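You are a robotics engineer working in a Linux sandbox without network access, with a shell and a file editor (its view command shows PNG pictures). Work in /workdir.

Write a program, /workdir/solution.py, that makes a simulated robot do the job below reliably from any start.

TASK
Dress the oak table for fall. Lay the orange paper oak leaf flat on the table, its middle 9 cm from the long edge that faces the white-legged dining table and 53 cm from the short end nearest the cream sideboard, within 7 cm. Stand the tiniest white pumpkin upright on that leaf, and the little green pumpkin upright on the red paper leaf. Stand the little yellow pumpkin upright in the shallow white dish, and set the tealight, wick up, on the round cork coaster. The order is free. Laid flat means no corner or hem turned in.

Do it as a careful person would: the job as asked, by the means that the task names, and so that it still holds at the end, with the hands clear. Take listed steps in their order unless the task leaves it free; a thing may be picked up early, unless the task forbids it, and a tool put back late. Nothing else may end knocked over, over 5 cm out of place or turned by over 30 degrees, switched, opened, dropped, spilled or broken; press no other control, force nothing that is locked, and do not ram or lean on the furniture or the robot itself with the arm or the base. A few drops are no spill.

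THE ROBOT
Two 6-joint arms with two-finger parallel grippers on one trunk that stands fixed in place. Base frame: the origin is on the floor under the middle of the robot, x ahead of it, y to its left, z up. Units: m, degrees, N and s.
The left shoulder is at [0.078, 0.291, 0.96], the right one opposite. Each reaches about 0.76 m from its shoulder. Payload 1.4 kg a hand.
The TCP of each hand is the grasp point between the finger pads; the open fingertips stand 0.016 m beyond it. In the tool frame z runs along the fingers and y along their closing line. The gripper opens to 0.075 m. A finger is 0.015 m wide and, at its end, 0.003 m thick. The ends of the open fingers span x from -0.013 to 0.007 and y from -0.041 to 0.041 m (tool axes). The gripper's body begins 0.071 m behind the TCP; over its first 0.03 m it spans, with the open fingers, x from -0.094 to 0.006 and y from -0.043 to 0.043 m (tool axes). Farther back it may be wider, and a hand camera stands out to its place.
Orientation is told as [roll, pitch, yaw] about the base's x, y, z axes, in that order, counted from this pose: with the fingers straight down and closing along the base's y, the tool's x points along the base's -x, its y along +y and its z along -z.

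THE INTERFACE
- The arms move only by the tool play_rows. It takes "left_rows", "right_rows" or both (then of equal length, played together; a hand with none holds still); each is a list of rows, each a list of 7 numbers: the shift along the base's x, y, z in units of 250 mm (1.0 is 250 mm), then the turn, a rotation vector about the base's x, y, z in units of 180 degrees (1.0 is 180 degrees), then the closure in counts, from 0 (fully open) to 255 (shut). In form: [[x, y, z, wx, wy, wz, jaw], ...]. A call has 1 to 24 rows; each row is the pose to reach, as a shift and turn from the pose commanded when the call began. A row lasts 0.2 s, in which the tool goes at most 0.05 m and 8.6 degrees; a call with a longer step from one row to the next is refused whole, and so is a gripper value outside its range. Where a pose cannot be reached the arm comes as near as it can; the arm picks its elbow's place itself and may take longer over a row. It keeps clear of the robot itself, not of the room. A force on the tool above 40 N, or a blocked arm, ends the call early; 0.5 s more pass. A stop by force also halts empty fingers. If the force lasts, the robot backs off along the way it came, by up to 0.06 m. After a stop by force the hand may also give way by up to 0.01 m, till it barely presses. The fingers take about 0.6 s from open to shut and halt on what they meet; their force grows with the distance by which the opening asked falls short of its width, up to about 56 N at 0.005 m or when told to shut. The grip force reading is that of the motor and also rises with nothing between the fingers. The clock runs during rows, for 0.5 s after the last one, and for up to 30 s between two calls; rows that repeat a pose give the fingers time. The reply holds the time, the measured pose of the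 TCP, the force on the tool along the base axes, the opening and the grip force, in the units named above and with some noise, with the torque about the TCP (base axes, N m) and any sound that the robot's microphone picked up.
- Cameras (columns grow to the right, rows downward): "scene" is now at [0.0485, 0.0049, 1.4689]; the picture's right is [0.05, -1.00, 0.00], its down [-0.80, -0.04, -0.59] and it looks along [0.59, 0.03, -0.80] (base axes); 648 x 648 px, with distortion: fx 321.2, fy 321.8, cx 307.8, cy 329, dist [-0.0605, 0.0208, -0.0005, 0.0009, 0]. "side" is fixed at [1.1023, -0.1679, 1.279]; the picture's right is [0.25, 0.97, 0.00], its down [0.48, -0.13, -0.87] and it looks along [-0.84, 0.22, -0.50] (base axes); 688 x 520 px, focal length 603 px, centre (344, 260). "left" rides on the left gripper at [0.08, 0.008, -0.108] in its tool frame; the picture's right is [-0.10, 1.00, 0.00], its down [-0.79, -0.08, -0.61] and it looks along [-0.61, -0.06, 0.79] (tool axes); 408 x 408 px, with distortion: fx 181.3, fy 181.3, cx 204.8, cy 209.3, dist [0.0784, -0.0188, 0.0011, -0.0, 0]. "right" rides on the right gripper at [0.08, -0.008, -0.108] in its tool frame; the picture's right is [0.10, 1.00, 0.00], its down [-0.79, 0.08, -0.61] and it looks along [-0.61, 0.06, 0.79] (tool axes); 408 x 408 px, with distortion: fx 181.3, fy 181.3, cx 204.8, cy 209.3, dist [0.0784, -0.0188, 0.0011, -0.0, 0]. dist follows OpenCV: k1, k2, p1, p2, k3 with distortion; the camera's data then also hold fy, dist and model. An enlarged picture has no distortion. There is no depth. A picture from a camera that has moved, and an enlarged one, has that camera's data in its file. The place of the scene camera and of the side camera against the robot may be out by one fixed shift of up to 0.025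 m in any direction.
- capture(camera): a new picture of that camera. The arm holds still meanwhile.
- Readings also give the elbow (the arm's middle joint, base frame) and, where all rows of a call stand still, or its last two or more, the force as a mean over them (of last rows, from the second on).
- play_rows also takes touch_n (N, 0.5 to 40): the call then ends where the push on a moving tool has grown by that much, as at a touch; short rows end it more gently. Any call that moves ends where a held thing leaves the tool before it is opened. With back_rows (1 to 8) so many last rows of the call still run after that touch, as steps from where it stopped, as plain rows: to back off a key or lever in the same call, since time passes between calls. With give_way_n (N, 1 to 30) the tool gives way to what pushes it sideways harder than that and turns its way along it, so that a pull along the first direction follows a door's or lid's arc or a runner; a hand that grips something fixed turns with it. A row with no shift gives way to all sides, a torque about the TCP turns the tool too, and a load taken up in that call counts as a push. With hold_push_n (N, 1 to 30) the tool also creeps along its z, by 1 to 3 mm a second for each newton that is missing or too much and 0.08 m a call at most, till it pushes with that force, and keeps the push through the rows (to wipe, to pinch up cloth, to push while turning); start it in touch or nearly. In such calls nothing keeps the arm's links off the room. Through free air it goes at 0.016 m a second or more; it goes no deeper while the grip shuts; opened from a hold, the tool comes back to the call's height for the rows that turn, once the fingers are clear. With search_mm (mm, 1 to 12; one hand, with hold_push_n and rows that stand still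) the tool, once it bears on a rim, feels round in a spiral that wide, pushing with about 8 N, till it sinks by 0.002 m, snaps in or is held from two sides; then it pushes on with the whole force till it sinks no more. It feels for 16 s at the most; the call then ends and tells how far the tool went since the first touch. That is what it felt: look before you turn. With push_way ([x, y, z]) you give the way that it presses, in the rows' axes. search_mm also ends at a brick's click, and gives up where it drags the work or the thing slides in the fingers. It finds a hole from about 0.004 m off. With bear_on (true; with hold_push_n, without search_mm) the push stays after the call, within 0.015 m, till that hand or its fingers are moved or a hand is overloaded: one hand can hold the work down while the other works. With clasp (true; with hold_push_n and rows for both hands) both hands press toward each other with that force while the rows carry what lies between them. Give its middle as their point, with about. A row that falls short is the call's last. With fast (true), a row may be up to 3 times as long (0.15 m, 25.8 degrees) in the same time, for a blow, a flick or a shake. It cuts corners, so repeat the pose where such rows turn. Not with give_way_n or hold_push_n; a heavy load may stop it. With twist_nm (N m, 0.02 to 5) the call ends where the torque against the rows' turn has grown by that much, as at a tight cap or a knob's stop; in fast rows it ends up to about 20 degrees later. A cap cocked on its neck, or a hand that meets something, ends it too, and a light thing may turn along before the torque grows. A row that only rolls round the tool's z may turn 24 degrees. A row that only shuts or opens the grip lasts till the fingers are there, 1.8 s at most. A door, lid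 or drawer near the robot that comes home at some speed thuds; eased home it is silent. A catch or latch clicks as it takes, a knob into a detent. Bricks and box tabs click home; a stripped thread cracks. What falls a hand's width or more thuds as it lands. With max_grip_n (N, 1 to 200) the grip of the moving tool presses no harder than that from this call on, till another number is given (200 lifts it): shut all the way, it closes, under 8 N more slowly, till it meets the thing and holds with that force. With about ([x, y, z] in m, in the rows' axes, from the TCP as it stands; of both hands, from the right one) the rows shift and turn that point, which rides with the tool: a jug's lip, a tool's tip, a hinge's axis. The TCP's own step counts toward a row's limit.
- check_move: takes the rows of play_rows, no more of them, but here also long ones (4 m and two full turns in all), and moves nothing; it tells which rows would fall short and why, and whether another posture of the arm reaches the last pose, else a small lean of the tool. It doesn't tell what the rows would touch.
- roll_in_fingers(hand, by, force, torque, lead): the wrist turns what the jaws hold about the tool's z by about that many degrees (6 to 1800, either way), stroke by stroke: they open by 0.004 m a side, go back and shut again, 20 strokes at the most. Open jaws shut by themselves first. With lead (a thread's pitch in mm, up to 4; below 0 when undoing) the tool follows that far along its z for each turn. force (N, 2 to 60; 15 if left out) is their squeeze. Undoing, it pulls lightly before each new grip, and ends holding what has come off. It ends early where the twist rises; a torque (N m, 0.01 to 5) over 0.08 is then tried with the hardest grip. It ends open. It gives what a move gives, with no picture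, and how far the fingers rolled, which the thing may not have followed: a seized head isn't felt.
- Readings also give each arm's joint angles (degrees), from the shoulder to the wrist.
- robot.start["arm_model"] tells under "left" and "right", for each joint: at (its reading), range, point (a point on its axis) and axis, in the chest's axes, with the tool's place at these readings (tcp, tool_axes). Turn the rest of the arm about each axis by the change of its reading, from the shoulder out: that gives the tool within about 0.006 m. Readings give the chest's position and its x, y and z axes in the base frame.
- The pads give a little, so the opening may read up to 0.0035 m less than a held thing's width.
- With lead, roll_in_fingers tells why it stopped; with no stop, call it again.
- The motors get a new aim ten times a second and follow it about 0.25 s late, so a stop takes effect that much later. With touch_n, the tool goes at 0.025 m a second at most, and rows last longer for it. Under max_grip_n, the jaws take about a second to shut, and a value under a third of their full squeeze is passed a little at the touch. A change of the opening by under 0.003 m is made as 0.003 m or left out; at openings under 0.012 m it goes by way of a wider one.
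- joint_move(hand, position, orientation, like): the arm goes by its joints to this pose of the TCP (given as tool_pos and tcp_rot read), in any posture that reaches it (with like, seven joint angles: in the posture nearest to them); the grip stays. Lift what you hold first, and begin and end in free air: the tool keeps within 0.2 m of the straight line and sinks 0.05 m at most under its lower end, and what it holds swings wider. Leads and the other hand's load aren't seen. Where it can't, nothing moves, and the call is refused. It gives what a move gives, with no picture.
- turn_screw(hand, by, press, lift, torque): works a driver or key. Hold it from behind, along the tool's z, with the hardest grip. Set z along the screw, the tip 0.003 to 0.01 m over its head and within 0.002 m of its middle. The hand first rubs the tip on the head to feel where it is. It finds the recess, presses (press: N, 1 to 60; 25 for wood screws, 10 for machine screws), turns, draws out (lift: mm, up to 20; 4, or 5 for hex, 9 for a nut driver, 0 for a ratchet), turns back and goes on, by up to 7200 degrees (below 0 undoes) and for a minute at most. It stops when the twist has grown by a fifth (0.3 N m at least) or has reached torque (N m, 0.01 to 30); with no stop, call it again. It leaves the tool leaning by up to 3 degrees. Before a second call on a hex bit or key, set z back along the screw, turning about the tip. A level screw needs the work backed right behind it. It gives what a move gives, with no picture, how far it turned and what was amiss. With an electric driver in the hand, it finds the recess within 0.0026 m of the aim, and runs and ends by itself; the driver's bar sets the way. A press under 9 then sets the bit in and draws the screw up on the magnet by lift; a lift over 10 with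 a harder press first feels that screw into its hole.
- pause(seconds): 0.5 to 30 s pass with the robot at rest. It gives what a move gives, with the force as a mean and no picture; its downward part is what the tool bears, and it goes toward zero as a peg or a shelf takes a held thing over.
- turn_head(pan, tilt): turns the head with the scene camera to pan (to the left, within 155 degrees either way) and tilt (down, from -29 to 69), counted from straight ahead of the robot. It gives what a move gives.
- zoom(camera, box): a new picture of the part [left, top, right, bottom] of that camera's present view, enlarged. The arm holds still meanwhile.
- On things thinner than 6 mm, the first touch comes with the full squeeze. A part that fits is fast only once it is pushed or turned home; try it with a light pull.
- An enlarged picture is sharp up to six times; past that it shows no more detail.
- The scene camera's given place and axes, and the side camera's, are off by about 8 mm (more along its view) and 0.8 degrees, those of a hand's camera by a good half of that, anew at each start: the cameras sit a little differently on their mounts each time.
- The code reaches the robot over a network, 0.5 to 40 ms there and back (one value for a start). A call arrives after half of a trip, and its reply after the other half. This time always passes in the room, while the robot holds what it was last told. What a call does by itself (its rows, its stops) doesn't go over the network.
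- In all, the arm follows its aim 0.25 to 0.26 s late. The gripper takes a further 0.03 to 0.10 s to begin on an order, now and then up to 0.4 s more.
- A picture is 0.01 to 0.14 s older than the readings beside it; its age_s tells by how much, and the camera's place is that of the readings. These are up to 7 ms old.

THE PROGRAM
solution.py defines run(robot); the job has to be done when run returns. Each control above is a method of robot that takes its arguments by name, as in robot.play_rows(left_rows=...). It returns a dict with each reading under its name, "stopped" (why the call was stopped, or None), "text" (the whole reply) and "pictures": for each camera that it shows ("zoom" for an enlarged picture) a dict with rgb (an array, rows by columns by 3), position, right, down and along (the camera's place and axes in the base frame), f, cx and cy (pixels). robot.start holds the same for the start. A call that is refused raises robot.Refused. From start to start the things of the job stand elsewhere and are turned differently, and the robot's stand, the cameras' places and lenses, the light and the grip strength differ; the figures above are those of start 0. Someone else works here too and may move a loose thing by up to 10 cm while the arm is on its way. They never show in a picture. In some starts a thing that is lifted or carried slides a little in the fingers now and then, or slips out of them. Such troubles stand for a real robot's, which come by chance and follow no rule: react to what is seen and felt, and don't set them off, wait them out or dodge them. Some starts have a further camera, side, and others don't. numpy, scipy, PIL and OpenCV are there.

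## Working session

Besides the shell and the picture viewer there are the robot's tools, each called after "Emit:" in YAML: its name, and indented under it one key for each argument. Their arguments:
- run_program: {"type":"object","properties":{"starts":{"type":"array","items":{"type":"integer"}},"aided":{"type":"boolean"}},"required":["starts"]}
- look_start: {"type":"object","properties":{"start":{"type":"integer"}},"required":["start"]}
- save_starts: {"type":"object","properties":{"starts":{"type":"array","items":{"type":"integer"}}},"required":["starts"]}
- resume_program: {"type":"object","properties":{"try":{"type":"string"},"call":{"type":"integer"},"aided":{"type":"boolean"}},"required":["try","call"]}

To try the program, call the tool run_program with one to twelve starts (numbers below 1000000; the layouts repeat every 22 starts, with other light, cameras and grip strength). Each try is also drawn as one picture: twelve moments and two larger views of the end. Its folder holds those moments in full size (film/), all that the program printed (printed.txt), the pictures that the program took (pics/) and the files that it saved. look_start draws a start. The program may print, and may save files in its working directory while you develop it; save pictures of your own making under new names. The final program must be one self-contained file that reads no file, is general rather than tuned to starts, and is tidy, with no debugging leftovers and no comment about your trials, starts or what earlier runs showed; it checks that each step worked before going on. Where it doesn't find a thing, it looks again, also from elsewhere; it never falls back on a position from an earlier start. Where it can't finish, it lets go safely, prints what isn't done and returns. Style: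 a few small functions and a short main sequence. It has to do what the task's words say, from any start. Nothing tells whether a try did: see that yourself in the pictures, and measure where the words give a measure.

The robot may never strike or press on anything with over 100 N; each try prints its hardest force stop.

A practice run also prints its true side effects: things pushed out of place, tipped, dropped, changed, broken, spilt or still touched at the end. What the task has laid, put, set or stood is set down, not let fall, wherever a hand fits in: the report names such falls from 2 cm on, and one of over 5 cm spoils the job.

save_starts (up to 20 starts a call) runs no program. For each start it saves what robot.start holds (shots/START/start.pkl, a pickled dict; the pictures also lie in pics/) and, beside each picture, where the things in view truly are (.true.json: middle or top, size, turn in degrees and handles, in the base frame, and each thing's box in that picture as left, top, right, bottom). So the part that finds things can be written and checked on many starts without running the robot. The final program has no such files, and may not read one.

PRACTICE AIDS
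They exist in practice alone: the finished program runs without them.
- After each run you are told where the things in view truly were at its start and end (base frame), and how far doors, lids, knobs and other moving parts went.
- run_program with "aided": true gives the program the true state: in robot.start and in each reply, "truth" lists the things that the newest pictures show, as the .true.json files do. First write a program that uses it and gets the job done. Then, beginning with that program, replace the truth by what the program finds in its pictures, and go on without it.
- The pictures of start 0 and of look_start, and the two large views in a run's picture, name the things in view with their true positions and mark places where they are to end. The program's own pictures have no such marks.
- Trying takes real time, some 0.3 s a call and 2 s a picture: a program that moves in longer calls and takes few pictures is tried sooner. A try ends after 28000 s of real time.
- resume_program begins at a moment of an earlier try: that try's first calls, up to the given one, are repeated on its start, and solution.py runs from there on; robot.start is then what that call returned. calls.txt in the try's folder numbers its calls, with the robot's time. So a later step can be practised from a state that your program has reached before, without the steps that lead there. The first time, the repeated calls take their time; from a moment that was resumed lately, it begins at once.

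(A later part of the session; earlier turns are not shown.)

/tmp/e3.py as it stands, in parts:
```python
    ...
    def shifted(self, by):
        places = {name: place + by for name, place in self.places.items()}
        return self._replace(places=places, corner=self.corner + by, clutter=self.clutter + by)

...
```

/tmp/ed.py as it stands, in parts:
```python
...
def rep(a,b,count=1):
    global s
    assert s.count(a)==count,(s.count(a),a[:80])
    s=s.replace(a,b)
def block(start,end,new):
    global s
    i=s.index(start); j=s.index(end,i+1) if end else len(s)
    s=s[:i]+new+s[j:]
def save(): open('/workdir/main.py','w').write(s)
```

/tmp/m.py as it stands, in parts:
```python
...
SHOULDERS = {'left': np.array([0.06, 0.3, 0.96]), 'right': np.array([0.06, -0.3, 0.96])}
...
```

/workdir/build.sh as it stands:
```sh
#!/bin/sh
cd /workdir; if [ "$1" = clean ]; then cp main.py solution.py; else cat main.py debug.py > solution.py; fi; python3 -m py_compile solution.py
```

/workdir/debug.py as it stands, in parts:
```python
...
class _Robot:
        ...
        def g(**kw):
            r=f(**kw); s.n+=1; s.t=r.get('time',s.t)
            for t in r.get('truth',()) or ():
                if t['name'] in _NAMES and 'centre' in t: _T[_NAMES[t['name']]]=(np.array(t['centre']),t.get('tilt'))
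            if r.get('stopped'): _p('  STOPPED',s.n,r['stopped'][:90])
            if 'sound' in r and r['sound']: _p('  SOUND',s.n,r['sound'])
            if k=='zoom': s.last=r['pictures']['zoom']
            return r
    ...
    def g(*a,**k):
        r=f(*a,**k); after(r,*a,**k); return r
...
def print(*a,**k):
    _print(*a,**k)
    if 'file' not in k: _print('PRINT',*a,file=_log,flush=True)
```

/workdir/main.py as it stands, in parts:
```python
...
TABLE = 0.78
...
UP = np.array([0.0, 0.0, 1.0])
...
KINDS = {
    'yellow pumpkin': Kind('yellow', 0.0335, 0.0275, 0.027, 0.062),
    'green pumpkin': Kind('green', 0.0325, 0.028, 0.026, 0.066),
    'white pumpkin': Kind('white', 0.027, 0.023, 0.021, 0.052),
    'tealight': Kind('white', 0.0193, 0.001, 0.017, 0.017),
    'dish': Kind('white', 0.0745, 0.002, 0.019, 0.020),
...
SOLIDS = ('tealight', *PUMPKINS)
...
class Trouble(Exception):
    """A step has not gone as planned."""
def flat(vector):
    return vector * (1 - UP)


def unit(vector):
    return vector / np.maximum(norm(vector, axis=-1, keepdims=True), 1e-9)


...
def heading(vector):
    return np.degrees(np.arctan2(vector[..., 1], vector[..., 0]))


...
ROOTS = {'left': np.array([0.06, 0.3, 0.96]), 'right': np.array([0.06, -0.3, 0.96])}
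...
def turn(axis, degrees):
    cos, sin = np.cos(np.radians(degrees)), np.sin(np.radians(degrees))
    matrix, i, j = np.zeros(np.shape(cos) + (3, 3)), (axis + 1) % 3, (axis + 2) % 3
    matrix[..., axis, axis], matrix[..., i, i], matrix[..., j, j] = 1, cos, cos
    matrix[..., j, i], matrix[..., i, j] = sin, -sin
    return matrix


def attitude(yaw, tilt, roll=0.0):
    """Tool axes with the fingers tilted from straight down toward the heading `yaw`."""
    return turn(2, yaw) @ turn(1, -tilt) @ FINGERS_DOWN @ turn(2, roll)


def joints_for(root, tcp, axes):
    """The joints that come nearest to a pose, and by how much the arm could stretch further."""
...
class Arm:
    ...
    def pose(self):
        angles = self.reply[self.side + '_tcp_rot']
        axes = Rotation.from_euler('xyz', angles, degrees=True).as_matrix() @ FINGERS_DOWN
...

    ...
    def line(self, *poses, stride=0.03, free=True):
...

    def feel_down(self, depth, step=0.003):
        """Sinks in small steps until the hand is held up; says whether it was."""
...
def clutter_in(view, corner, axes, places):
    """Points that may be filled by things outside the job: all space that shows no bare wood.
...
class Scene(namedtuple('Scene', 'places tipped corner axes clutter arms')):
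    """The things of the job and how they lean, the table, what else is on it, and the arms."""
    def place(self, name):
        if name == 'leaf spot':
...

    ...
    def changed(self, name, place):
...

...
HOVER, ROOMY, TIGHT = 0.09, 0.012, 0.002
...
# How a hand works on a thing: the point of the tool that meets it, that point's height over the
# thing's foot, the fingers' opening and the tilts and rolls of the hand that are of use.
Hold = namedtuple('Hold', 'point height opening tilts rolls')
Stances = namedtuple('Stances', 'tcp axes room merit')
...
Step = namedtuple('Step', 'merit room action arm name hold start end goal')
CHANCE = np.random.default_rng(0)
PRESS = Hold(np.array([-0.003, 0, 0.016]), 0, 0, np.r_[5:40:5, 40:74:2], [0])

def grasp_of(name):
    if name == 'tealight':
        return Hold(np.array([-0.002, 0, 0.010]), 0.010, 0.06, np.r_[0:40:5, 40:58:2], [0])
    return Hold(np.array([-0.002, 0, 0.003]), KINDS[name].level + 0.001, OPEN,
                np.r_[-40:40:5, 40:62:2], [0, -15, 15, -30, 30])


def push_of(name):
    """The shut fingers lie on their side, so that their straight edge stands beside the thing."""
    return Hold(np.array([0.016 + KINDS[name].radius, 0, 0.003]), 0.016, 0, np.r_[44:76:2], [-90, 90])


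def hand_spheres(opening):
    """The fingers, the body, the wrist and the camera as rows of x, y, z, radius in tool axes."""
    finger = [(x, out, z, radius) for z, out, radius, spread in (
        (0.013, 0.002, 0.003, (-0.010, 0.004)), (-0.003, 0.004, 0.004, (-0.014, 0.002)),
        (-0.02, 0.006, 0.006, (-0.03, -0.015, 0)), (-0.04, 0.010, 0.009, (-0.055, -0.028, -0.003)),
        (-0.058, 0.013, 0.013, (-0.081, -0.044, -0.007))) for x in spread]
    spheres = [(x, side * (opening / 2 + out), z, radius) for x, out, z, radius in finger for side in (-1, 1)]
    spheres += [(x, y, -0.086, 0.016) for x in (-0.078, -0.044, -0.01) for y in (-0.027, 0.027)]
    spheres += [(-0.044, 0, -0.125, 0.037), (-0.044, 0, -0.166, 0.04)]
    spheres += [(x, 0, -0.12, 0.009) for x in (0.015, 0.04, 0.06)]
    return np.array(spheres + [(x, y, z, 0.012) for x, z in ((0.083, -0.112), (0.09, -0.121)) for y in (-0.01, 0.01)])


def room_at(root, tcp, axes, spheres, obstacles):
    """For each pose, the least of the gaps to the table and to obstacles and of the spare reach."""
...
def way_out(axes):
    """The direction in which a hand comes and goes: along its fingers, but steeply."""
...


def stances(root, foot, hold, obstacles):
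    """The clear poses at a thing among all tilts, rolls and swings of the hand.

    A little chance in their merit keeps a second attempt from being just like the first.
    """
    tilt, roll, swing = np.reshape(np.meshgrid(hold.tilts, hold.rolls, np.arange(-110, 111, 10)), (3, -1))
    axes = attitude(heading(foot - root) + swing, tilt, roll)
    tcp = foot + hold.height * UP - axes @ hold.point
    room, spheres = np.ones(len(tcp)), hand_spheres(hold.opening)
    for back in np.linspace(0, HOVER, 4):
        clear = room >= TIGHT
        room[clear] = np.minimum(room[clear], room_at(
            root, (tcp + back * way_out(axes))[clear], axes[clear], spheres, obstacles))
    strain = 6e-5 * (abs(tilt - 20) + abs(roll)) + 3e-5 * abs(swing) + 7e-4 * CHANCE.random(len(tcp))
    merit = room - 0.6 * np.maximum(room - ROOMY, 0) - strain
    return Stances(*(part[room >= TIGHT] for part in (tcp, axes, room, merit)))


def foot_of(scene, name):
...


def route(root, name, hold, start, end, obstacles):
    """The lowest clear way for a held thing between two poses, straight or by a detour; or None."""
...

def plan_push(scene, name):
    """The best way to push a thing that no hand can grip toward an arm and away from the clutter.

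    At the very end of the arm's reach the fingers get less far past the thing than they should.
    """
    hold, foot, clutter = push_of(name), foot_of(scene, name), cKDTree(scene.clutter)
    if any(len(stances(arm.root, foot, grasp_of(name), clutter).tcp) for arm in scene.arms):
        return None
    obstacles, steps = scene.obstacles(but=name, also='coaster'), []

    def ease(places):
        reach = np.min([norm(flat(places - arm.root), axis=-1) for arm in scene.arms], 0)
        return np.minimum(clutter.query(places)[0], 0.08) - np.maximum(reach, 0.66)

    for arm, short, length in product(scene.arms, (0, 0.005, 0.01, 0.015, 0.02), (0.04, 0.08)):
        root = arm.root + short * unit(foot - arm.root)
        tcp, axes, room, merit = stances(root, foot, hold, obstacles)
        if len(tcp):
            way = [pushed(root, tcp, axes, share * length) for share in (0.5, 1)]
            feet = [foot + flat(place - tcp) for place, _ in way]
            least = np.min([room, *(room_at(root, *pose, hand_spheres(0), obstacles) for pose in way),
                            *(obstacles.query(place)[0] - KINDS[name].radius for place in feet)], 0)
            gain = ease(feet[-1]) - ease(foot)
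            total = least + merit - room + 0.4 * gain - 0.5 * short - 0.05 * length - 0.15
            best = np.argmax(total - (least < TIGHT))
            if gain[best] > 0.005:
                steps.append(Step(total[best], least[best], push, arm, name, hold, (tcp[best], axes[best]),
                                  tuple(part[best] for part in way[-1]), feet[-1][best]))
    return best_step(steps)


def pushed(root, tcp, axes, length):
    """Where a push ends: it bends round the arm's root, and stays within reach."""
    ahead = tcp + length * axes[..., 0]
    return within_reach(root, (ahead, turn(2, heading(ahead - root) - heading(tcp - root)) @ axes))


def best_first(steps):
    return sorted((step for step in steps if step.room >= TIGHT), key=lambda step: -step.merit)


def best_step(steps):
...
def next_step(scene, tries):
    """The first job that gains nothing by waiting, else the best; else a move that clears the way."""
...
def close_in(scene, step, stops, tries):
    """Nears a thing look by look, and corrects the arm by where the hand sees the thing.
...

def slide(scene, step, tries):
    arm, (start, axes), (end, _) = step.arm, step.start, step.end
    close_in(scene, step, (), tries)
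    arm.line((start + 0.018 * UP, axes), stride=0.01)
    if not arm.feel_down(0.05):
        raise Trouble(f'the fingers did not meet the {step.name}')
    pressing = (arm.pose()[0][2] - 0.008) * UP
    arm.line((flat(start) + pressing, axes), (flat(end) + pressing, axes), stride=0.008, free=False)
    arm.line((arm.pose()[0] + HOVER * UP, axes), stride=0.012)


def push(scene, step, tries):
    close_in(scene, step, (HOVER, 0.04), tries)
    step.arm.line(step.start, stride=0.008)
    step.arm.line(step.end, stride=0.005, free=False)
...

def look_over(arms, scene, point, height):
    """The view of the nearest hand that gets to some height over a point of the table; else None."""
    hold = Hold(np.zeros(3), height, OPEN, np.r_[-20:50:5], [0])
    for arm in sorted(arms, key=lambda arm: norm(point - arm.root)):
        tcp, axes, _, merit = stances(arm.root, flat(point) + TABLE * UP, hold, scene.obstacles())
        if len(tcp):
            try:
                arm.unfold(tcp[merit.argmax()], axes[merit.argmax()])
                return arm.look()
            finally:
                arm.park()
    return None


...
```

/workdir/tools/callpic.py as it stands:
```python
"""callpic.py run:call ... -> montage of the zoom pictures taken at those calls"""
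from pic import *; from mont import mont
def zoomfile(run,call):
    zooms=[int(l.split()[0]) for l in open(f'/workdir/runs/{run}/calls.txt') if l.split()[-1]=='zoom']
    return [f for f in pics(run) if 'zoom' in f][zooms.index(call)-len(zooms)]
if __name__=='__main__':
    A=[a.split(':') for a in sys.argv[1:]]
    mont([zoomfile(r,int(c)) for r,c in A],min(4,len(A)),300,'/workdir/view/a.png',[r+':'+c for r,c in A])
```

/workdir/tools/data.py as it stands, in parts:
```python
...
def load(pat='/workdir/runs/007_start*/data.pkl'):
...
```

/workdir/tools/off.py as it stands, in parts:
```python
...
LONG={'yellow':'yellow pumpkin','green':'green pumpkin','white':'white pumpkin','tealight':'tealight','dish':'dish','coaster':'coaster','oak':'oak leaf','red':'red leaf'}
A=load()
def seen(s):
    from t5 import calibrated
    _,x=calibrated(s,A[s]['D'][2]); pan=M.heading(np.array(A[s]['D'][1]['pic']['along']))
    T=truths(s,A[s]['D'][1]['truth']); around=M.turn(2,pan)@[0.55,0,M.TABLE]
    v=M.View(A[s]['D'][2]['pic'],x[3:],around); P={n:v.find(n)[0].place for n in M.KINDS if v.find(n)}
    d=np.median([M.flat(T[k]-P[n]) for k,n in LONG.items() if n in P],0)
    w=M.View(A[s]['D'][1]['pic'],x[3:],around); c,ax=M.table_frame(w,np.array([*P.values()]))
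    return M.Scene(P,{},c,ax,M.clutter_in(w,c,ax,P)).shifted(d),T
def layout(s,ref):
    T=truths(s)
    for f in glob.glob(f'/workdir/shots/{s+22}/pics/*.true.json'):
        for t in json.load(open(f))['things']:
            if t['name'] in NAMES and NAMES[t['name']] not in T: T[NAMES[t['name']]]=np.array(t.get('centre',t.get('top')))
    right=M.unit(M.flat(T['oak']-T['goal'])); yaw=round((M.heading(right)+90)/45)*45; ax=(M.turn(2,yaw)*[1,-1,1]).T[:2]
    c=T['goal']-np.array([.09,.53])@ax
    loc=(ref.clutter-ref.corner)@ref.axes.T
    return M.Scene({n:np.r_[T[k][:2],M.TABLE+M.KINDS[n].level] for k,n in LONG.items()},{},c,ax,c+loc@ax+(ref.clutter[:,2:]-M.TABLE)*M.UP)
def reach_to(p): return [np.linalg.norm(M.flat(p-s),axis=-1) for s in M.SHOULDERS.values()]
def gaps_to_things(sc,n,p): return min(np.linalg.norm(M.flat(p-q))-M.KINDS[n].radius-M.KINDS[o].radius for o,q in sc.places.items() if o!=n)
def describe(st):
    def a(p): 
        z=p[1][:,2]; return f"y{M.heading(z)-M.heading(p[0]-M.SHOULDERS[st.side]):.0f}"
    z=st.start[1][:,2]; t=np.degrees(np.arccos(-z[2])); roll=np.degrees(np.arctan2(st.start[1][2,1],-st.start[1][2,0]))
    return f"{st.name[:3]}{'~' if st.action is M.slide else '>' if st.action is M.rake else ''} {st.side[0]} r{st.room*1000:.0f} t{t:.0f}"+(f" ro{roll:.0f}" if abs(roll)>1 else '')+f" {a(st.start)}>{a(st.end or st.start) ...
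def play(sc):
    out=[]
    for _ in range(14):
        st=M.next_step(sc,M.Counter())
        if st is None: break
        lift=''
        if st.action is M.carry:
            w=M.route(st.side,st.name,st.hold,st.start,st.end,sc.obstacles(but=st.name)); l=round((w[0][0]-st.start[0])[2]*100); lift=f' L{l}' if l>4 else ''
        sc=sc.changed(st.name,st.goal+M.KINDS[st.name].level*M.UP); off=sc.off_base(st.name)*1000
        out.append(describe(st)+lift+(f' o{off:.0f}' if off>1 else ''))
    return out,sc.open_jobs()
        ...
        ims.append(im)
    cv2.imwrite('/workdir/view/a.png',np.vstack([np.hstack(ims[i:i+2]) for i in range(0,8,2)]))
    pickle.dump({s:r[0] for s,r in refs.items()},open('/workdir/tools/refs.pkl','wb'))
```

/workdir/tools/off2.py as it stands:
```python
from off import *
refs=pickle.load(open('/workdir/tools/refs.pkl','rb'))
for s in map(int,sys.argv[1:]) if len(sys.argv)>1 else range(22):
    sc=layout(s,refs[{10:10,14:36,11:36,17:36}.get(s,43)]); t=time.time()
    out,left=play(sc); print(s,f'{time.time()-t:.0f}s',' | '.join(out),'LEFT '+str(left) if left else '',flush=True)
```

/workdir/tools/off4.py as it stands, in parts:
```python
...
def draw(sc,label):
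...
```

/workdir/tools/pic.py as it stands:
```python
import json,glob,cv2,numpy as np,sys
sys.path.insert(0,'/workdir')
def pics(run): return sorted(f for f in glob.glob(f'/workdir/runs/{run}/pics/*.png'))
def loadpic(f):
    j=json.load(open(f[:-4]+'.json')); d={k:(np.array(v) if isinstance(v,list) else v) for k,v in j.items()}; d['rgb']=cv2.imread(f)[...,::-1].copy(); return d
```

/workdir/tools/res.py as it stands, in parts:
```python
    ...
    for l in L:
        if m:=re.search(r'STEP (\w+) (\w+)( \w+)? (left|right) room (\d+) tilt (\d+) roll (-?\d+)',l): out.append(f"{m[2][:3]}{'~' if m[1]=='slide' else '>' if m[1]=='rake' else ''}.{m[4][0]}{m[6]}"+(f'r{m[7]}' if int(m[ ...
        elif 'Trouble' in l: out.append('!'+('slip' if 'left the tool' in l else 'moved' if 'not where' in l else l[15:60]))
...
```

```bash
cd /workdir
cat tools/ed.py; cat > /tmp/e1.py <<'EOF'
exec(open('/workdir/tools/ed.py').read())
rep("""# thing's foot, the fingers' opening and the tilts and rolls of the hand that are of use.
Hold = namedtuple('Hold', 'point height opening tilts rolls')""",
"""# thing's foot, the fingers' opening and the tilts, rolls and swings of the hand that are of use.
Hold = namedtuple('Hold', 'point height opening tilts rolls swings', defaults=([0], np.r_[-110:111:10]))""")
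rep("np.r_[5:40:5, 40:74:2], [0])","np.r_[5:40:5, 40:74:2])")
rep("np.r_[0:40:5, 40:58:2], [0])","np.r_[0:40:5, 40:58:2])")
rep("np.r_[-20:50:5], [0])","np.r_[-20:50:5])")
rep("np.arange(-110, 111, 10)), (3, -1))","hold.swings), (3, -1))")
block("def push_of(name):","def hand_spheres",'''def push_of(name, roll):
    """The hand lies on its side, so that the lower finger's straight edge stands beside the thing."""
    point = np.array([0.014 + KINDS[name].radius, -0.018 * np.sign(roll), 0.003])
    return Hold(point, 0.011, 0.033, np.r_[44:78:2], [roll], np.r_[-60:61:4])


''')
block("def plan_push(scene, name):","def best_first",'''def plan_push(scene, name):
    """The best way to push a thing that no hand can grip toward an arm and away from the clutter.

    At the end of the arm's reach the finger gets less far past the thing, which may roll off it.
    """
    foot, clutter = foot_of(scene, name), cKDTree(scene.clutter)
    if any(len(stances(arm.root, foot, grasp_of(name), clutter).tcp) for arm in scene.arms):
        return None
    obstacles, steps = scene.obstacles(but=name, also='coaster'), []

    def ease(places):
        reach = np.min([norm(flat(places - arm.root), axis=-1) for arm in scene.arms], 0)
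        return np.minimum(clutter.query(places)[0], 0.08) - np.maximum(reach, 0.66)

    for arm, roll, length in product(scene.arms, (-90, 90), (0.04, 0.08)):
        hold, outward = push_of(name, roll), unit(flat(foot - arm.root))
        root = arm.root + 0.02 * outward
        tcp, axes, room, merit = stances(root, foot, hold, obstacles)
        if len(tcp):
            way = [pushed(arm.root, tcp, axes, share * length) for share in (0.5, 1)]
            feet = [foot + place - tcp for place, _ in way]
            least = np.min([room, *(room_at(root, *pose, hand_spheres(hold.opening), obstacles) for pose in way),
                            *(obstacles.query(place)[0] - KINDS[name].radius for place in feet)], 0)
            short = np.maximum(-joints_for(arm.root, tcp, axes)[1], 0)
            rolled_off = short + 0.5 * length * np.maximum(axes[..., 0] @ outward, 0)
            gain = (ease(feet[-1]) - ease(foot)) * (1 - (rolled_off / 0.024) ** 2).clip(0)
            total = least + merit - room + gain - 0.15 * length - 0.2
            best = np.argmax(total - (least < TIGHT))
            if gain[best] > 0.005:
                steps.append(Step(total[best], least[best], slide, arm, name, hold, (tcp[best], axes[best]),
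                                  tuple(part[best] for part in way[-1]), feet[-1][best]))
    return best_step(steps)


def pushed(root, tcp, axes, length):
    """Where a push along the tool's x ends, if it bends round the arm's root and never leads away."""
    before, after = flat(tcp - root), flat(tcp + length * axes[..., 0] - root)
    after = unit(after) * np.minimum(*norm([before, after], axis=-1, keepdims=True))
    return tcp + after - before, turn(2, heading(after) - heading(before)) @ axes


''')
block("def slide(scene, step, tries):","def look_over",'''def slide(scene, step, tries):
    """Feels for the table and goes along it, pressing on a leaf or pushing a solid thing."""
    arm, solid = step.arm, step.name in SOLIDS
    close_in(scene, step, (HOVER, 0.04) if solid else (), tries)
    arm.line((step.start[0] + 0.015 * UP, step.start[1]), stride=0.01)
    if not arm.feel_down(0.05):
        raise Trouble(f'the fingers did not meet the table at the {step.name}')
    pressing = (arm.pose()[0][2] - (0.004 if solid else 0.008)) * UP
    arm.line(*((flat(tcp) + pressing, axes) for tcp, axes in (step.start, step.end)), stride=0.007, free=False)
    tcp, axes = arm.pose()
    arm.line((tcp + HOVER * UP - 0.01 * solid * axes[:, 0], axes), stride=0.012)


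''')
save()
EOF
python3 /tmp/e1.py; ./build.sh
cat > /tmp/e2.py <<'EOF'
import re
p='/workdir/tools/off.py'; s=open(p).read()
s=s.replace("return M.Scene(P,{},c,ax,M.clutter_in(w,c,ax,P)).shifted(d),T","return M.Scene({n:p+d for n,p in P.items()},{},c+d,ax,M.clutter_in(w,c,ax,P)+d,ARMS),T")
s=s.replace("A=load()","A=load()\nFakeArm=M.namedtuple('FakeArm','side root'); ARMS=[FakeArm(*x) for x in M.ROOTS.items()]")
s=s.replace("(ref.clutter[:,2:]-M.TABLE)*M.UP)","(ref.clutter[:,2:]-M.TABLE)*M.UP,ARMS)")
s=s.replace("M.SHOULDERS[st.side]","st.arm.root").replace("M.SHOULDERS","M.ROOTS").replace("st.side[0]","st.arm.side[0]").replace("M.route(st.side","M.route(st.arm.root")
s=s.replace("'~' if st.action is M.slide else '>' if st.action is M.rake else ''","'>' if st.action is M.slide else ''")
s=s.replace("{s:r[0] for s,r in refs.items()}","{s:r[0]._replace(arms=None) for s,r in refs.items()}")
open(p,'w').write(s)
p='/workdir/tools/res.py'; s=open(p).read(); s=s.replace("'~' if m[1]=='slide' else '>' if m[1]=='rake' else ''","'>' if m[1]=='slide' else ''"); open(p,'w').write(s)
EOF
python3 /tmp/e2.py; cd tools; export OMP_NUM_THREADS=1; time python3 off.py; time python3 off2.py 10
```

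```text
s=open('/workdir/main.py').read()
def rep(a,b,count=1):
    global s
    assert s.count(a)==count,(s.count(a),a[:80])
    s=s.replace(a,b)
def block(start,end,new):
    global s
    i=s.index(start); j=s.index(end,i+1) if end else len(s)
    s=s[:i]+new+s[j:]
def save(): open('/workdir/main.py','w').write(s)
1 8 [-1.9006  0.7388  0.    ] 24378
10 8 [ 2.5295 -1.5824  0.    ] 27764
15 8 [-0.2033 -0.5189  0.    ] 23772
19 8 [-0.6224  2.6009  0.    ] 26493
36 8 [ 3.1917 -0.4098  0.    ] 24725
4 8 [ 6.2376 -5.5181  0.    ] 23336
43 8 [ 2.6803 -2.5443  0.    ] 22946
6 8 [ 0.1291 -2.9828  0.    ] 24122
10 27s tea> l r4 t72 ro-90 y18>y18 o243 | tea> r r2 t66 ro90 y-34>y-34 o211 | tea> r r3 t72 ro90 y-1>y-1 o132 | tea l r3 t52 y10>y-10 | gre l r24 t20 y0>y0 | oak> r r6 t48 y0>y-13 o12 | whi r r24 t35 y10>y0 | yel l r16 t20 y71>y-0 
real	0m26.780s
user	0m25.881s
sys	0m1.071s

real	0m27.523s
user	0m26.964s
sys	0m0.491s
```

```bash
cd /workdir/tools; export OMP_NUM_THREADS=1; cat > t30.py <<'EOF'
from off import *
from off4 import draw
import cv2
refs=pickle.load(open('/workdir/tools/refs.pkl','rb'))
sc=layout(10,refs[10]); ims=[]
def hand(im,st):
    px=lambda p:(int(200-p[1]*500),int(470-p[0]*500))
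    for pose,c in ((st.start,(255,255,0)),(st.end,(255,0,255))):
        for x in M.hand_spheres(st.hold.opening): cv2.circle(im,px(pose[0]+pose[1]@x[:3]),max(1,int(x[3]*500)),c,1)
    return im
for _ in range(6):
    t=time.time(); st=M.next_step(sc,M.Counter())
    print(describe(st),sc.place(st.name),'->',st.goal,'reach',np.round(reach_to(sc.place(st.name)),3),'spare',M.joints_for(st.arm.root,*st.start)[1].round(4),'merit',round(st.merit,3),round(time.time()-t))
    ims.append(cv2.resize(hand(draw(sc,describe(st)),st)[:280,60:340],(420,420)))
    sc=sc.changed(st.name,st.goal+M.KINDS[st.name].level*M.UP)
cv2.imwrite('/workdir/view/a.png',np.vstack([np.hstack(ims[i:i+3]) for i in (0,3)]))
EOF
sed -i 's/M.SHOULDERS/M.ROOTS/g' off4.py; python3 t30.py
```

```text
tea> l r4 t72 ro-90 y18>y18 [ 0.774 -0.011  0.797] -> [ 0.76  -0.046  0.78 ] reach [0.779 0.77 ] spare -0.0091 merit -0.202 2
tea> r r2 t66 ro90 y-34>y-34 [ 0.76  -0.046  0.797] -> [ 0.749 -0.015  0.78 ] reach [0.78  0.744] spare 0.0148 merit -0.197 2
tea> r r3 t72 ro90 y-1>y-1 [ 0.749 -0.015  0.797] -> [0.718 0.058 0.78 ] reach [0.758 0.746] spare 0.0085 merit -0.14 2
tea l r3 t52 y10>y-10 [0.718 0.058 0.797] -> [0.679 0.184 0.786] reach [0.701 0.749] spare 0.0003 merit 0.002 0
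gre l r24 t20 y0>y0 [0.563 0.16  0.806] -> [0.477 0.322 0.78 ] reach [0.522 0.682] spare 0.0459 merit 0.023 4
oak> r r6 t48 y0>y-13 [ 0.759 -0.229  0.78 ] -> [ 0.638 -0.114  0.78 ] reach [0.877 0.703] spare 0.0076 merit 0.002 0
```

View /workdir/view/a.png

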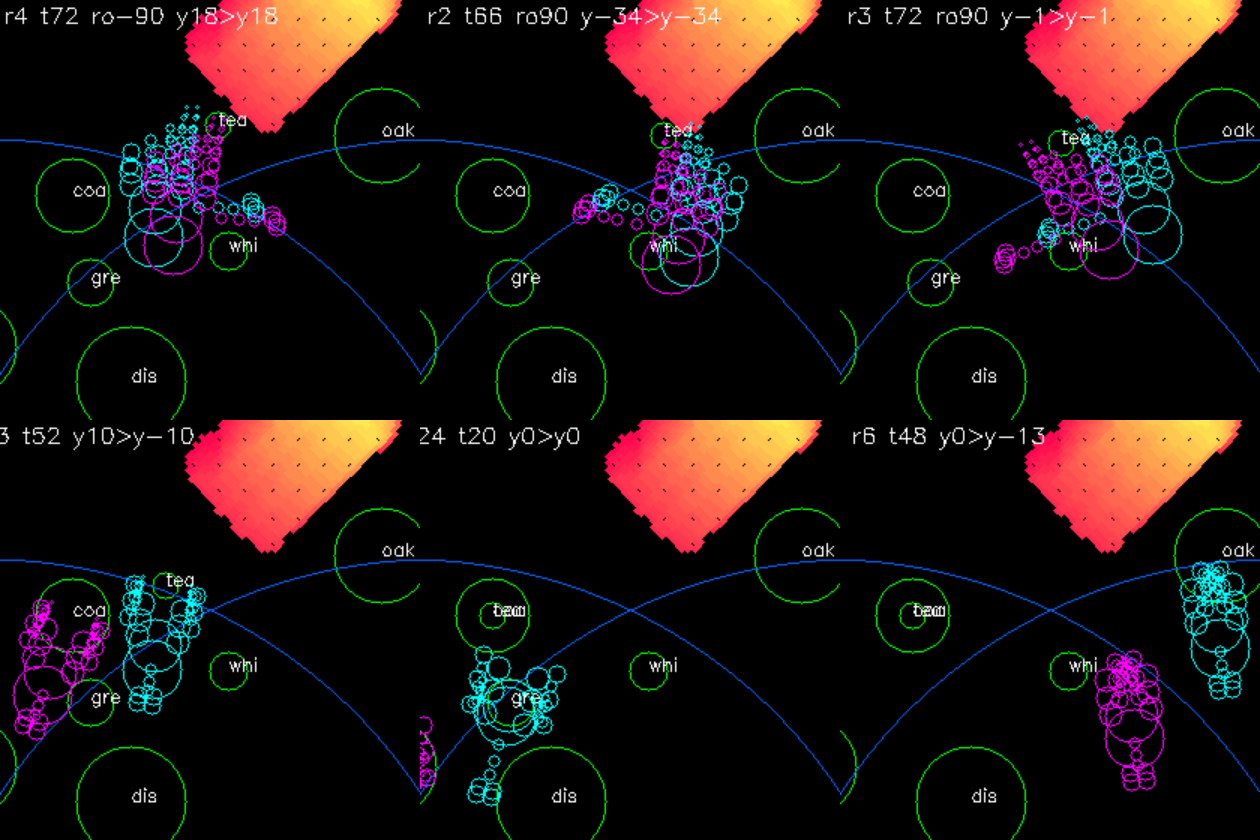

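```bash
cd /workdir; cat > /tmp/e1.py <<'EOF'
exec(open('/workdir/tools/ed.py').read())
rep("""            best = np.argmax(total - (least < TIGHT))
            if gain[best] > 0.005:""","""            best = np.argmax(total - (least < TIGHT) - (gain < 0.025))
            if gain[best] >= 0.025:""")
save()
EOF
python3 /tmp/e1.py; ./build.sh; cd tools; export OMP_NUM_THREADS=1; sed -i 's/range(6)/range(12)/; s/    print(describe/    if st is None: break\n    print(describe/; s/^cv2.imwrite/ims=ims[-6:]\ncv2.imwrite/' t30.py; python3 t30.py
```

```text
gre l r24 t20 y0>y0 [0.563 0.16  0.806] -> [0.477 0.322 0.78 ] reach [0.522 0.682] spare 0.0459 merit 0.023 6
oak> r r6 t48 y0>y-13 [ 0.759 -0.229  0.78 ] -> [ 0.638 -0.114  0.78 ] reach [0.877 0.703] spare 0.0076 merit 0.001 1
whi r r24 t35 y-0>y0 [ 0.606 -0.025  0.801] -> [ 0.638 -0.114  0.78 ] reach [0.635 0.611] spare 0.0224 merit 0.022 4
yel l r16 t20 y61>y-0 [0.335 0.238 0.807] -> [0.431 0.106 0.786] reach [0.282 0.604] spare 0.2539 merit 0.019 14Traceback (most recent call last):
  File "/workdir/tools/t30.py", line 18, in <module>
    cv2.imwrite('/workdir/view/a.png',np.vstack([np.hstack(ims[i:i+3]) for i in (0,3)]))
                                      ~~~~~~~~~^^^^^^^^^^^^^^^^^^^^^^^^^^^^^^^^^^^^^^^^
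    return _nx.concatenate(arrs, 0, dtype=dtype, casting=casting)
           ~~~~~~~~~~~~~~~^^^^^^^^^^^^^^^^^^^^^^^^^^^^^^^^^^^^^^^
ValueError: all the input array dimensions except for the concatenation axis must match exactly, but along dimension 1, the array at index 0 has size 1260 and the array at index 1 has size 420
```

```bash
cd /workdir/tools; export OMP_NUM_THREADS=1; cat > t31.py <<'EOF'
from off import *
from main import *
refs=pickle.load(open('/workdir/tools/refs.pkl','rb'))
scene=layout(10,refs[10]).changed('white pumpkin',-UP).changed('green pumpkin',-UP); name='tealight'
foot, clutter = foot_of(scene, name), cKDTree(scene.clutter); obstacles=scene.obstacles(but=name, also='coaster')
print('clutter dist',clutter.query(foot)[0])
arm=ARMS[1]; hold=push_of(name,90); outward=unit(flat(foot-arm.root)); root=arm.root+.02*outward
for tilt in (68,72,74,76):
  for swing in range(-24,9,4):
    axes=attitude(heading(foot-root)+swing,tilt,90)[None]; tcp=foot+hold.height*UP-axes@hold.point; sp=hand_spheres(hold.opening)
    c=tcp+sp[:,:3]@axes[0].T; r=sp[:,3]+.02*norm(sp[:,:3],axis=1); g=obstacles.query(c)[0]-r
    print(tilt,swing,'spare',(joints_for(arm.root,tcp,axes)[1]*1000).round(),'room',[(room_at(root,tcp+b*way_out(axes),axes,sp,obstacles)*1000).round()[0].item() for b in np.linspace(0,HOVER,4)],'table',((c[:,2]-r-TABLE)[sp[:,2]<-.03].min()*1000).round(),'obst',(g.min()*1000).round(),sp[g.argmin()],joints_for(arm.root,tcp,axes)[0].round())
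EOF
python3 t31.py
```

```text
clutter dist 0.03113453692296438
68 -24 spare [-4.] room [-1.0, 7.0, 24.0, 24.0] table 8.0 obst -1.0 [-0.01  -0.019  0.013  0.003] [[ 21.  90.  27.  -3. -21.  99.]]
68 -20 spare [-5.] room [-1.0, 5.0, 24.0, 24.0] table 8.0 obst -1.0 [-0.01  -0.019  0.013  0.003] [[ 20.  90.  27.  -4. -17.  97.]]
68 -16 spare [-8.] room [-0.0, 3.0, 22.0, 24.0] table 8.0 obst -0.0 [-0.014  0.021 -0.003  0.004] [[ 19.  90.  27.  -4. -12.  95.]]
68 -12 spare [-11.] room [-2.0, 1.0, 20.0, 24.0] table 8.0 obst -2.0 [-0.03  -0.022 -0.02   0.006] [[18. 90. 27. -5. -7. 93.]]
68 -8 spare [-15.] room [-6.0, -1.0, 18.0, 24.0] table 8.0 obst -6.0 [-0.03  -0.022 -0.02   0.006] [[17. 90. 27. -5. -3. 91.]]
68 -4 spare [-21.] room [-4.0, -1.0, 16.0, 24.0] table 8.0 obst -4.0 [-0.03   0.022 -0.02   0.006] [[16. 90. 27. -5.  2. 89.]]
68 0 spare [-27.] room [-2.0, -1.0, 15.0, 24.0] table 8.0 obst -6.0 [-0.03  -0.022 -0.02   0.006] [[15. 90. 27. -5.  7. 87.]]
68 4 spare [-34.] room [-9.0, -2.0, 14.0, 24.0] table 8.0 obst -6.0 [-0.055  0.027 -0.04   0.009] [[14. 90. 27. -4. 11. 85.]]
68 8 spare [-42.] room [-17.0, -2.0, 12.0, 24.0] table 8.0 obst -7.0 [-0.055  0.027 -0.04   0.009] [[13. 90. 27. -4. 16. 84.]]
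72 -24 spare [0.] room [-0.0, 7.0, 24.0, 24.0] table 4.0 obst -0.0 [-0.01  -0.019  0.013  0.003] [[ 21.  92.  27. -10. -22.  98.]]
72 -20 spare [-1.] room [-1.0, 4.0, 24.0, 24.0] table 4.0 obst -1.0 [0.004 0.019 0.013 0.003] [[ 20.  92.  27. -10. -17.  96.]]
72 -16 spare [-3.] room [-1.0, 3.0, 22.0, 24.0] table 4.0 obst -1.0 [0.004 0.019 0.013 0.003] [[ 19.  92.  27. -10. -12.  94.]]
72 -12 spare [-6.] room [-1.0, 0.0, 20.0, 24.0] table 4.0 obst -1.0 [-0.03  -0.022 -0.02   0.006] [[ 18.  92.  27. -11.  -7.  92.]]
72 -8 spare [-10.] room [-5.0, -1.0, 18.0, 24.0] table 4.0 obst -5.0 [-0.03  -0.022 -0.02   0.006] [[ 17.  92.  27. -11.  -3.  91.]]
72 -4 spare [-16.] room [-3.0, -2.0, 17.0, 24.0] table 4.0 obst -3.0 [-0.03  -0.022 -0.02   0.006] [[ 16.  92.  27. -11.   2.  89.]]
72 0 spare [-22.] room [-5.0, -1.0, 15.0, 24.0] table 4.0 obst -5.0 [-0.03  -0.022 -0.02   0.006] [[ 15.  92.  27. -10.   7.  88.]]
72 4 spare [-29.] room [-4.0, -2.0, 14.0, 24.0] table 4.0 obst -7.0 [-0.055  0.027 -0.04   0.009] [[ 14.  92.  27. -10.  11.  86.]]
72 8 spare [-37.] room [-12.0, -2.0, 13.0, 24.0] table 4.0 obst -9.0 [-0.028 -0.027 -0.04   0.009] [[13. 92. 27. -9. 16. 85.]]
74 -24 spare [2.] room [-0.0, 7.0, 24.0, 24.0] table 2.0 obst -0.0 [-0.01   0.019  0.013  0.003] [[ 21.  91.  30. -14. -22.  97.]]
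74 -20 spare [1.] room [-0.0, 4.0, 24.0, 24.0] table 2.0 obst -0.0 [-0.01   0.019  0.013  0.003] [[ 20.  92.  29. -14. -17.  95.]]
74 -16 spare [-1.] room [-1.0, 3.0, 22.0, 24.0] table 2.0 obst -1.0 [0.004 0.019 0.013 0.003] [[ 19.  93.  27. -13. -13.  94.]]
74 -12 spare [-4.] room [-1.0, 0.0, 20.0, 24.0] table 2.0 obst -1.0 [-0.03  -0.022 -0.02   0.006] [[ 18.  93.  27. -14.  -8.  92.]]
74 -8 spare [-9.] room [-5.0, -1.0, 19.0, 24.0] table 2.0 obst -5.0 [-0.03  -0.022 -0.02   0.006] [[ 17.  93.  27. -14.  -3.  91.]]
74 -4 spare [-14.] room [-3.0, -2.0, 17.0, 24.0] table 2.0 obst -3.0 [-0.03   0.022 -0.02   0.006] [[ 16.  93.  27. -14.   2.  89.]]
74 0 spare [-20.] room [-5.0, -1.0, 15.0, 24.0] table 2.0 obst -5.0 [-0.03   0.022 -0.02   0.006] [[ 15.  93.  27. -13.   7.  88.]]
74 4 spare [-27.] room [-3.0, -2.0, 15.0, 24.0] table 2.0 obst -6.0 [-0.055  0.027 -0.04   0.009] [[ 14.  93.  27. -13.  12.  87.]]
74 8 spare [-35.] room [-11.0, -1.0, 14.0, 24.0] table 2.0 obst -9.0 [-0.028 -0.027 -0.04   0.009] [[ 13.  93.  27. -12.  16.  85.]]
76 -24 spare [3.] room [-0.0, 6.0, 24.0, 24.0] table -0.0 obst -1.0 [-0.01   0.019  0.013  0.003] [[ 21.  91.  32. -18. -23.  96.]]
76 -20 spare [2.] room [-0.0, 4.0, 24.0, 24.0] table -0.0 obst -2.0 [-0.01   0.019  0.013  0.003] [[ 20.  92.  31. -18. -18.  95.]]
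76 -16 spare [0.] room [-0.0, 3.0, 23.0, 24.0] table -0.0 obst -1.0 [0.004 0.019 0.013 0.003] [[ 19.  94.  27. -17. -13.  93.]]
76 -12 spare [-3.] room [-0.0, -0.0, 20.0, 24.0] table -0.0 obst -1.0 [-0.01   0.019  0.013  0.003] [[ 18.  94.  27. -16.  -8.  92.]]
76 -8 spare [-7.] room [-0.0, -1.0, 19.0, 24.0] table -0.0 obst -4.0 [-0.03  -0.022 -0.02   0.006] [[ 17.  94.  27. -17.  -3.  91.]]
76 -4 spare [-12.] room [-0.0, -2.0, 17.0, 24.0] table -0.0 obst -3.0 [-0.03   0.022 -0.02   0.006] [[ 16.  94.  27. -16.   2.  89.]]
76 0 spare [-19.] room [-0.0, -1.0, 16.0, 24.0] table -0.0 obst -4.0 [-0.03  -0.022 -0.02   0.006] [[ 15.  94.  27. -16.   7.  88.]]
76 4 spare [-26.] room [-1.0, -2.0, 15.0, 24.0] table -0.0 obst -5.0 [-0.03   0.022 -0.02   0.006] [[ 14.  94.  27. -16.  12.  87.]]
76 8 spare [-34.] room [-9.0, -2.0, 14.0, 24.0] table -0.0 obst -9.0 [-0.055  0.027 -0.04   0.009] [[ 13.  93.  27. -15.  16.  86.]]
```

```bash
cd /workdir; cat > /tmp/e1.py <<'EOF'
exec(open('/workdir/tools/ed.py').read())
block("def push_of(name, roll):","def hand_spheres",'''def push_of(name, roll, past):
    """The hand lies on its side, and its lower fingertip stands beside the thing, `past` its middle."""
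    point = np.array([KINDS[name].radius + 0.009 + 0.4 * past, -0.018 * np.sign(roll), 0.016 - past])
    return Hold(point, 0.011, 0.033, np.r_[44:78:2], [roll], np.r_[-60:61:4])


''')
block("    At the end of the arm's reach the finger gets","def pushed(",'''    A push counts the less, the sooner the thing would roll off the fingertip.
    """
    foot, clutter = foot_of(scene, name), cKDTree(scene.clutter)
    if any(len(stances(arm.root, foot, grasp_of(name), clutter).tcp) for arm in scene.arms):
        return None
    obstacles, steps = scene.obstacles(but=name, also='coaster'), []

    def ease(places):
        reach = np.min([norm(flat(places - arm.root), axis=-1) for arm in scene.arms], 0)
        return np.minimum(clutter.query(places)[0], 0.08) - np.maximum(reach, 0.66)

    for arm, roll, past in product(scene.arms, (-90, 90), (0.013, 0.009, 0.005, 0.001)):
        hold = push_of(name, roll, past)
        tcp, axes, room, merit = stances(arm.root, foot, hold, obstacles)
        outward, spheres = np.maximum(axes[..., 0] @ unit(flat(foot - arm.root)), 0), hand_spheres(hold.opening)
        for length in (0.03, 0.06, 0.09) if len(tcp) else ():
            end = pushed(arm.root, tcp, axes, length)
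            goal = foot + end[0] - tcp
            room = np.min([room, room_at(arm.root, *end, spheres, obstacles),
                           obstacles.query(goal)[0] - KINDS[name].radius], 0)
            gain = (ease(goal) - ease(foot)) * np.clip(0.5 + 40 * past - 20 * length * outward, 0, 1)
            total = merit + room + gain - 0.15 * length - 0.2 - (room < TIGHT) - (gain < 0.025)
            if total[best := total.argmax()] > -1:
                steps.append(Step(total[best], room[best], slide, arm, name, hold, (tcp[best], axes[best]),
                                  (end[0][best], end[1][best]), goal[best]))
    return best_step(steps)


''')
save()
EOF
python3 /tmp/e1.py; ./build.sh; cd tools; export OMP_NUM_THREADS=1; sed -i 's/^ims=ims\[-6:\]/ims=(ims*6)[-6:]/' t30.py; python3 t30.py
```

```text
gre l r24 t20 y0>y0 [0.563 0.16  0.806] -> [0.477 0.322 0.78 ] reach [0.522 0.682] spare 0.0459 merit 0.023 5
oak> r r6 t48 y0>y-13 [ 0.759 -0.229  0.78 ] -> [ 0.638 -0.114  0.78 ] reach [0.877 0.703] spare 0.0076 merit 0.001 1
whi r r24 t35 y-10>y0 [ 0.606 -0.025  0.801] -> [ 0.638 -0.114  0.78 ] reach [0.635 0.611] spare 0.0208 merit 0.022 4
yel l r16 t20 y61>y10 [0.335 0.238 0.807] -> [0.431 0.106 0.786] reach [0.282 0.604] spare 0.2539 merit 0.019 13
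```

```bash
cd /workdir/tools; export OMP_NUM_THREADS=1; cat > t31.py <<'EOF'
from off import *
from main import *
refs=pickle.load(open('/workdir/tools/refs.pkl','rb'))
scene=layout(10,refs[10]).changed('white pumpkin',-UP).changed('green pumpkin',-UP); name='tealight'
foot, clutter = foot_of(scene, name), cKDTree(scene.clutter); obstacles=scene.obstacles(but=name, also='coaster')
arm=ARMS[1]; root=arm.root
for past in (.009,.005,.001):
 hold=push_of(name,90,past)
 for tilt in (72,74):
  for swing in range(-20,1,4):
    axes=attitude(heading(foot-root)+swing,tilt,90)[None]; tcp=foot+hold.height*UP-axes@hold.point; sp=hand_spheres(hold.opening)
    c=tcp+sp[:,:3]@axes[0].T; r=sp[:,3]+.02*norm(sp[:,:3],axis=1); g=obstacles.query(c)[0]-r
    print(past,tilt,swing,'spare',(joints_for(arm.root,tcp,axes)[1]*1000).round(),'room',[(room_at(root,tcp+b*way_out(axes),axes,sp,obstacles)*1000).round()[0].item() for b in np.linspace(0,HOVER,4)],'table',((c[:,2]-r-TABLE)[sp[:,2]<-.03].min()*1000).round(1),'obst',(g.min()*1000).round(),sp[g.argmin()])
print(plan_push(scene,name))
EOF
python3 t31.py
```

```text
0.009 72 -20 spare [3.] room [-2.0, 8.0, 24.0, 24.0] table 5.1 obst -2.0 [-0.01   0.019  0.013  0.003]
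0.009 72 -16 spare [1.] room [-1.0, 6.0, 24.0, 24.0] table 5.1 obst -1.0 [-0.01   0.019  0.013  0.003]
0.009 72 -12 spare [-2.] room [-2.0, 4.0, 23.0, 24.0] table 5.1 obst -2.0 [-0.01   0.019  0.013  0.003]
0.009 72 -8 spare [-6.] room [-1.0, 1.0, 21.0, 24.0] table 5.1 obst -2.0 [-0.03  -0.022 -0.02   0.006]
0.009 72 -4 spare [-12.] room [-7.0, -0.0, 19.0, 24.0] table 5.1 obst -6.0 [-0.03  -0.022 -0.02   0.006]
0.009 72 0 spare [-18.] room [-13.0, -1.0, 18.0, 24.0] table 5.1 obst -3.0 [-0.03  -0.022 -0.02   0.006]
0.009 74 -20 spare [4.] room [-2.0, 8.0, 24.0, 24.0] table 2.8 obst -2.0 [-0.01   0.019  0.013  0.003]
0.009 74 -16 spare [3.] room [-2.0, 6.0, 24.0, 24.0] table 2.8 obst -2.0 [-0.01   0.019  0.013  0.003]
0.009 74 -12 spare [-1.] room [-2.0, 4.0, 24.0, 24.0] table 2.8 obst -2.0 [-0.01   0.019  0.013  0.003]
0.009 74 -8 spare [-5.] room [-2.0, 1.0, 21.0, 24.0] table 2.8 obst -2.0 [-0.03  -0.022 -0.02   0.006]
0.009 74 -4 spare [-10.] room [-5.0, -0.0, 20.0, 24.0] table 2.8 obst -6.0 [-0.03  -0.022 -0.02   0.006]
0.009 74 0 spare [-16.] room [-11.0, -1.0, 18.0, 24.0] table 2.8 obst -3.0 [-0.03  -0.022 -0.02   0.006]
0.005 72 -20 spare [6.] room [-1.0, 12.0, 24.0, 24.0] table 6.3 obst -1.0 [-0.01   0.019  0.013  0.003]
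0.005 72 -16 spare [4.] room [-0.0, 9.0, 24.0, 24.0] table 6.3 obst -0.0 [-0.01   0.019  0.013  0.003]
0.005 72 -12 spare [1.] room [-0.0, 7.0, 24.0, 24.0] table 6.3 obst -0.0 [-0.01   0.019  0.013  0.003]
0.005 72 -8 spare [-3.] room [-2.0, 5.0, 24.0, 24.0] table 6.3 obst -2.0 [-0.01   0.019  0.013  0.003]
0.005 72 -4 spare [-8.] room [-3.0, 3.0, 22.0, 24.0] table 6.3 obst -2.0 [-0.03  -0.022 -0.02   0.006]
0.005 72 0 spare [-14.] room [-9.0, 1.0, 21.0, 24.0] table 6.3 obst -5.0 [-0.03  -0.022 -0.02   0.006]
0.005 74 -20 spare [8.] room [-0.0, 12.0, 24.0, 24.0] table 3.9 obst -0.0 [-0.01   0.019  0.013  0.003]
0.005 74 -16 spare [6.] room [-1.0, 9.0, 24.0, 24.0] table 3.9 obst -1.0 [-0.01   0.019  0.013  0.003]
0.005 74 -12 spare [3.] room [0.0, 7.0, 24.0, 24.0] table 3.9 obst 0.0 [-0.01   0.019  0.013  0.003]
0.005 74 -8 spare [-1.] room [-1.0, 5.0, 24.0, 24.0] table 3.9 obst -1.0 [-0.01   0.019  0.013  0.003]
0.005 74 -4 spare [-6.] room [-1.0, 3.0, 22.0, 24.0] table 3.9 obst -2.0 [-0.03  -0.022 -0.02   0.006]
0.005 74 0 spare [-12.] room [-7.0, 1.0, 21.0, 24.0] table 3.9 obst -6.0 [-0.03  -0.022 -0.02   0.006]
0.001 72 -20 spare [9.] room [1.0, 16.0, 24.0, 24.0] table 7.5 obst 1.0 [-0.01   0.019  0.013  0.003]
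0.001 72 -16 spare [8.] room [-1.0, 13.0, 24.0, 24.0] table 7.5 obst -1.0 [-0.01   0.019  0.013  0.003]
0.001 72 -12 spare [5.] room [-2.0, 11.0, 24.0, 24.0] table 7.5 obst -2.0 [-0.01   0.019  0.013  0.003]
0.001 72 -8 spare [1.] room [-1.0, 8.0, 24.0, 24.0] table 7.5 obst -1.0 [-0.01   0.019  0.013  0.003]
0.001 72 -4 spare [-4.] room [-1.0, 6.0, 24.0, 24.0] table 7.5 obst -1.0 [-0.01   0.019  0.013  0.003]
0.001 72 0 spare [-10.] room [-5.0, 4.0, 24.0, 24.0] table 7.5 obst -2.0 [-0.03  -0.022 -0.02   0.006]
0.001 74 -20 spare [11.] room [2.0, 16.0, 24.0, 24.0] table 5.0 obst 2.0 [-0.01   0.019  0.013  0.003]
0.001 74 -16 spare [10.] room [-0.0, 13.0, 24.0, 24.0] table 5.0 obst -0.0 [-0.01   0.019  0.013  0.003]
0.001 74 -12 spare [7.] room [-2.0, 11.0, 24.0, 24.0] table 5.0 obst -2.0 [-0.01   0.019  0.013  0.003]
0.001 74 -8 spare [3.] room [-0.0, 8.0, 24.0, 24.0] table 5.0 obst -0.0 [-0.01   0.019  0.013  0.003]
0.001 74 -4 spare [-2.] room [-1.0, 6.0, 24.0, 24.0] table 5.0 obst -1.0 [-0.01   0.019  0.013  0.003]
0.001 74 0 spare [-8.] room [-3.0, 4.0, 23.0, 24.0] table 5.0 obst -3.0 [-0.03  -0.022 -0.02   0.006]
None
```

```bash
cd /workdir/tools; awk '$1>255 && $1<285' ../runs/034_start10/calls.txt | tr '\n' ';'; cat > t32.py <<'EOF'
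from callpic import *
import main as M
from resurvey import heights
run='034_start10'
fs=[zoomfile(run,c) for c in (262,263,265,266)]
ims=[cv2.resize(cv2.imread(f),(620,620)) for f in fs]
cv2.imwrite('/workdir/view/a.png',np.vstack([np.hstack(ims[:2]),np.hstack(ims[2:])]))
EOF
python3 t32.py
```

```text
256 370.4 s zoom;257 370.8 s zoom;258 371.1 s zoom;259 378.7 s play_rows;260 384.1 s play_rows;261 387.0 s play_rows;262 387.0 s zoom;263 387.0 s zoom;264 388.3 s play_rows;265 388.3 s zoom;266 388.3 s zoom;267 392.1 s play_rows;268 394.9 s play_rows;269 399.8 s play_rows;270 400.5 s play_rows;271 401.8 s play_rows;272 407.1 s play_rows;273 412.5 s play_rows;274 415.8 s play_rows;275 416.5 s joint_move;276 417.5 s turn_head;277 417.5 s zoom;278 420.2 s turn_head;279 420.2 s zoom;280 420.3 s zoom;281 420.6 s zoom;282 420.8 s zoom;283 428.7 s play_rows;284 434.0 s play_rows;
```

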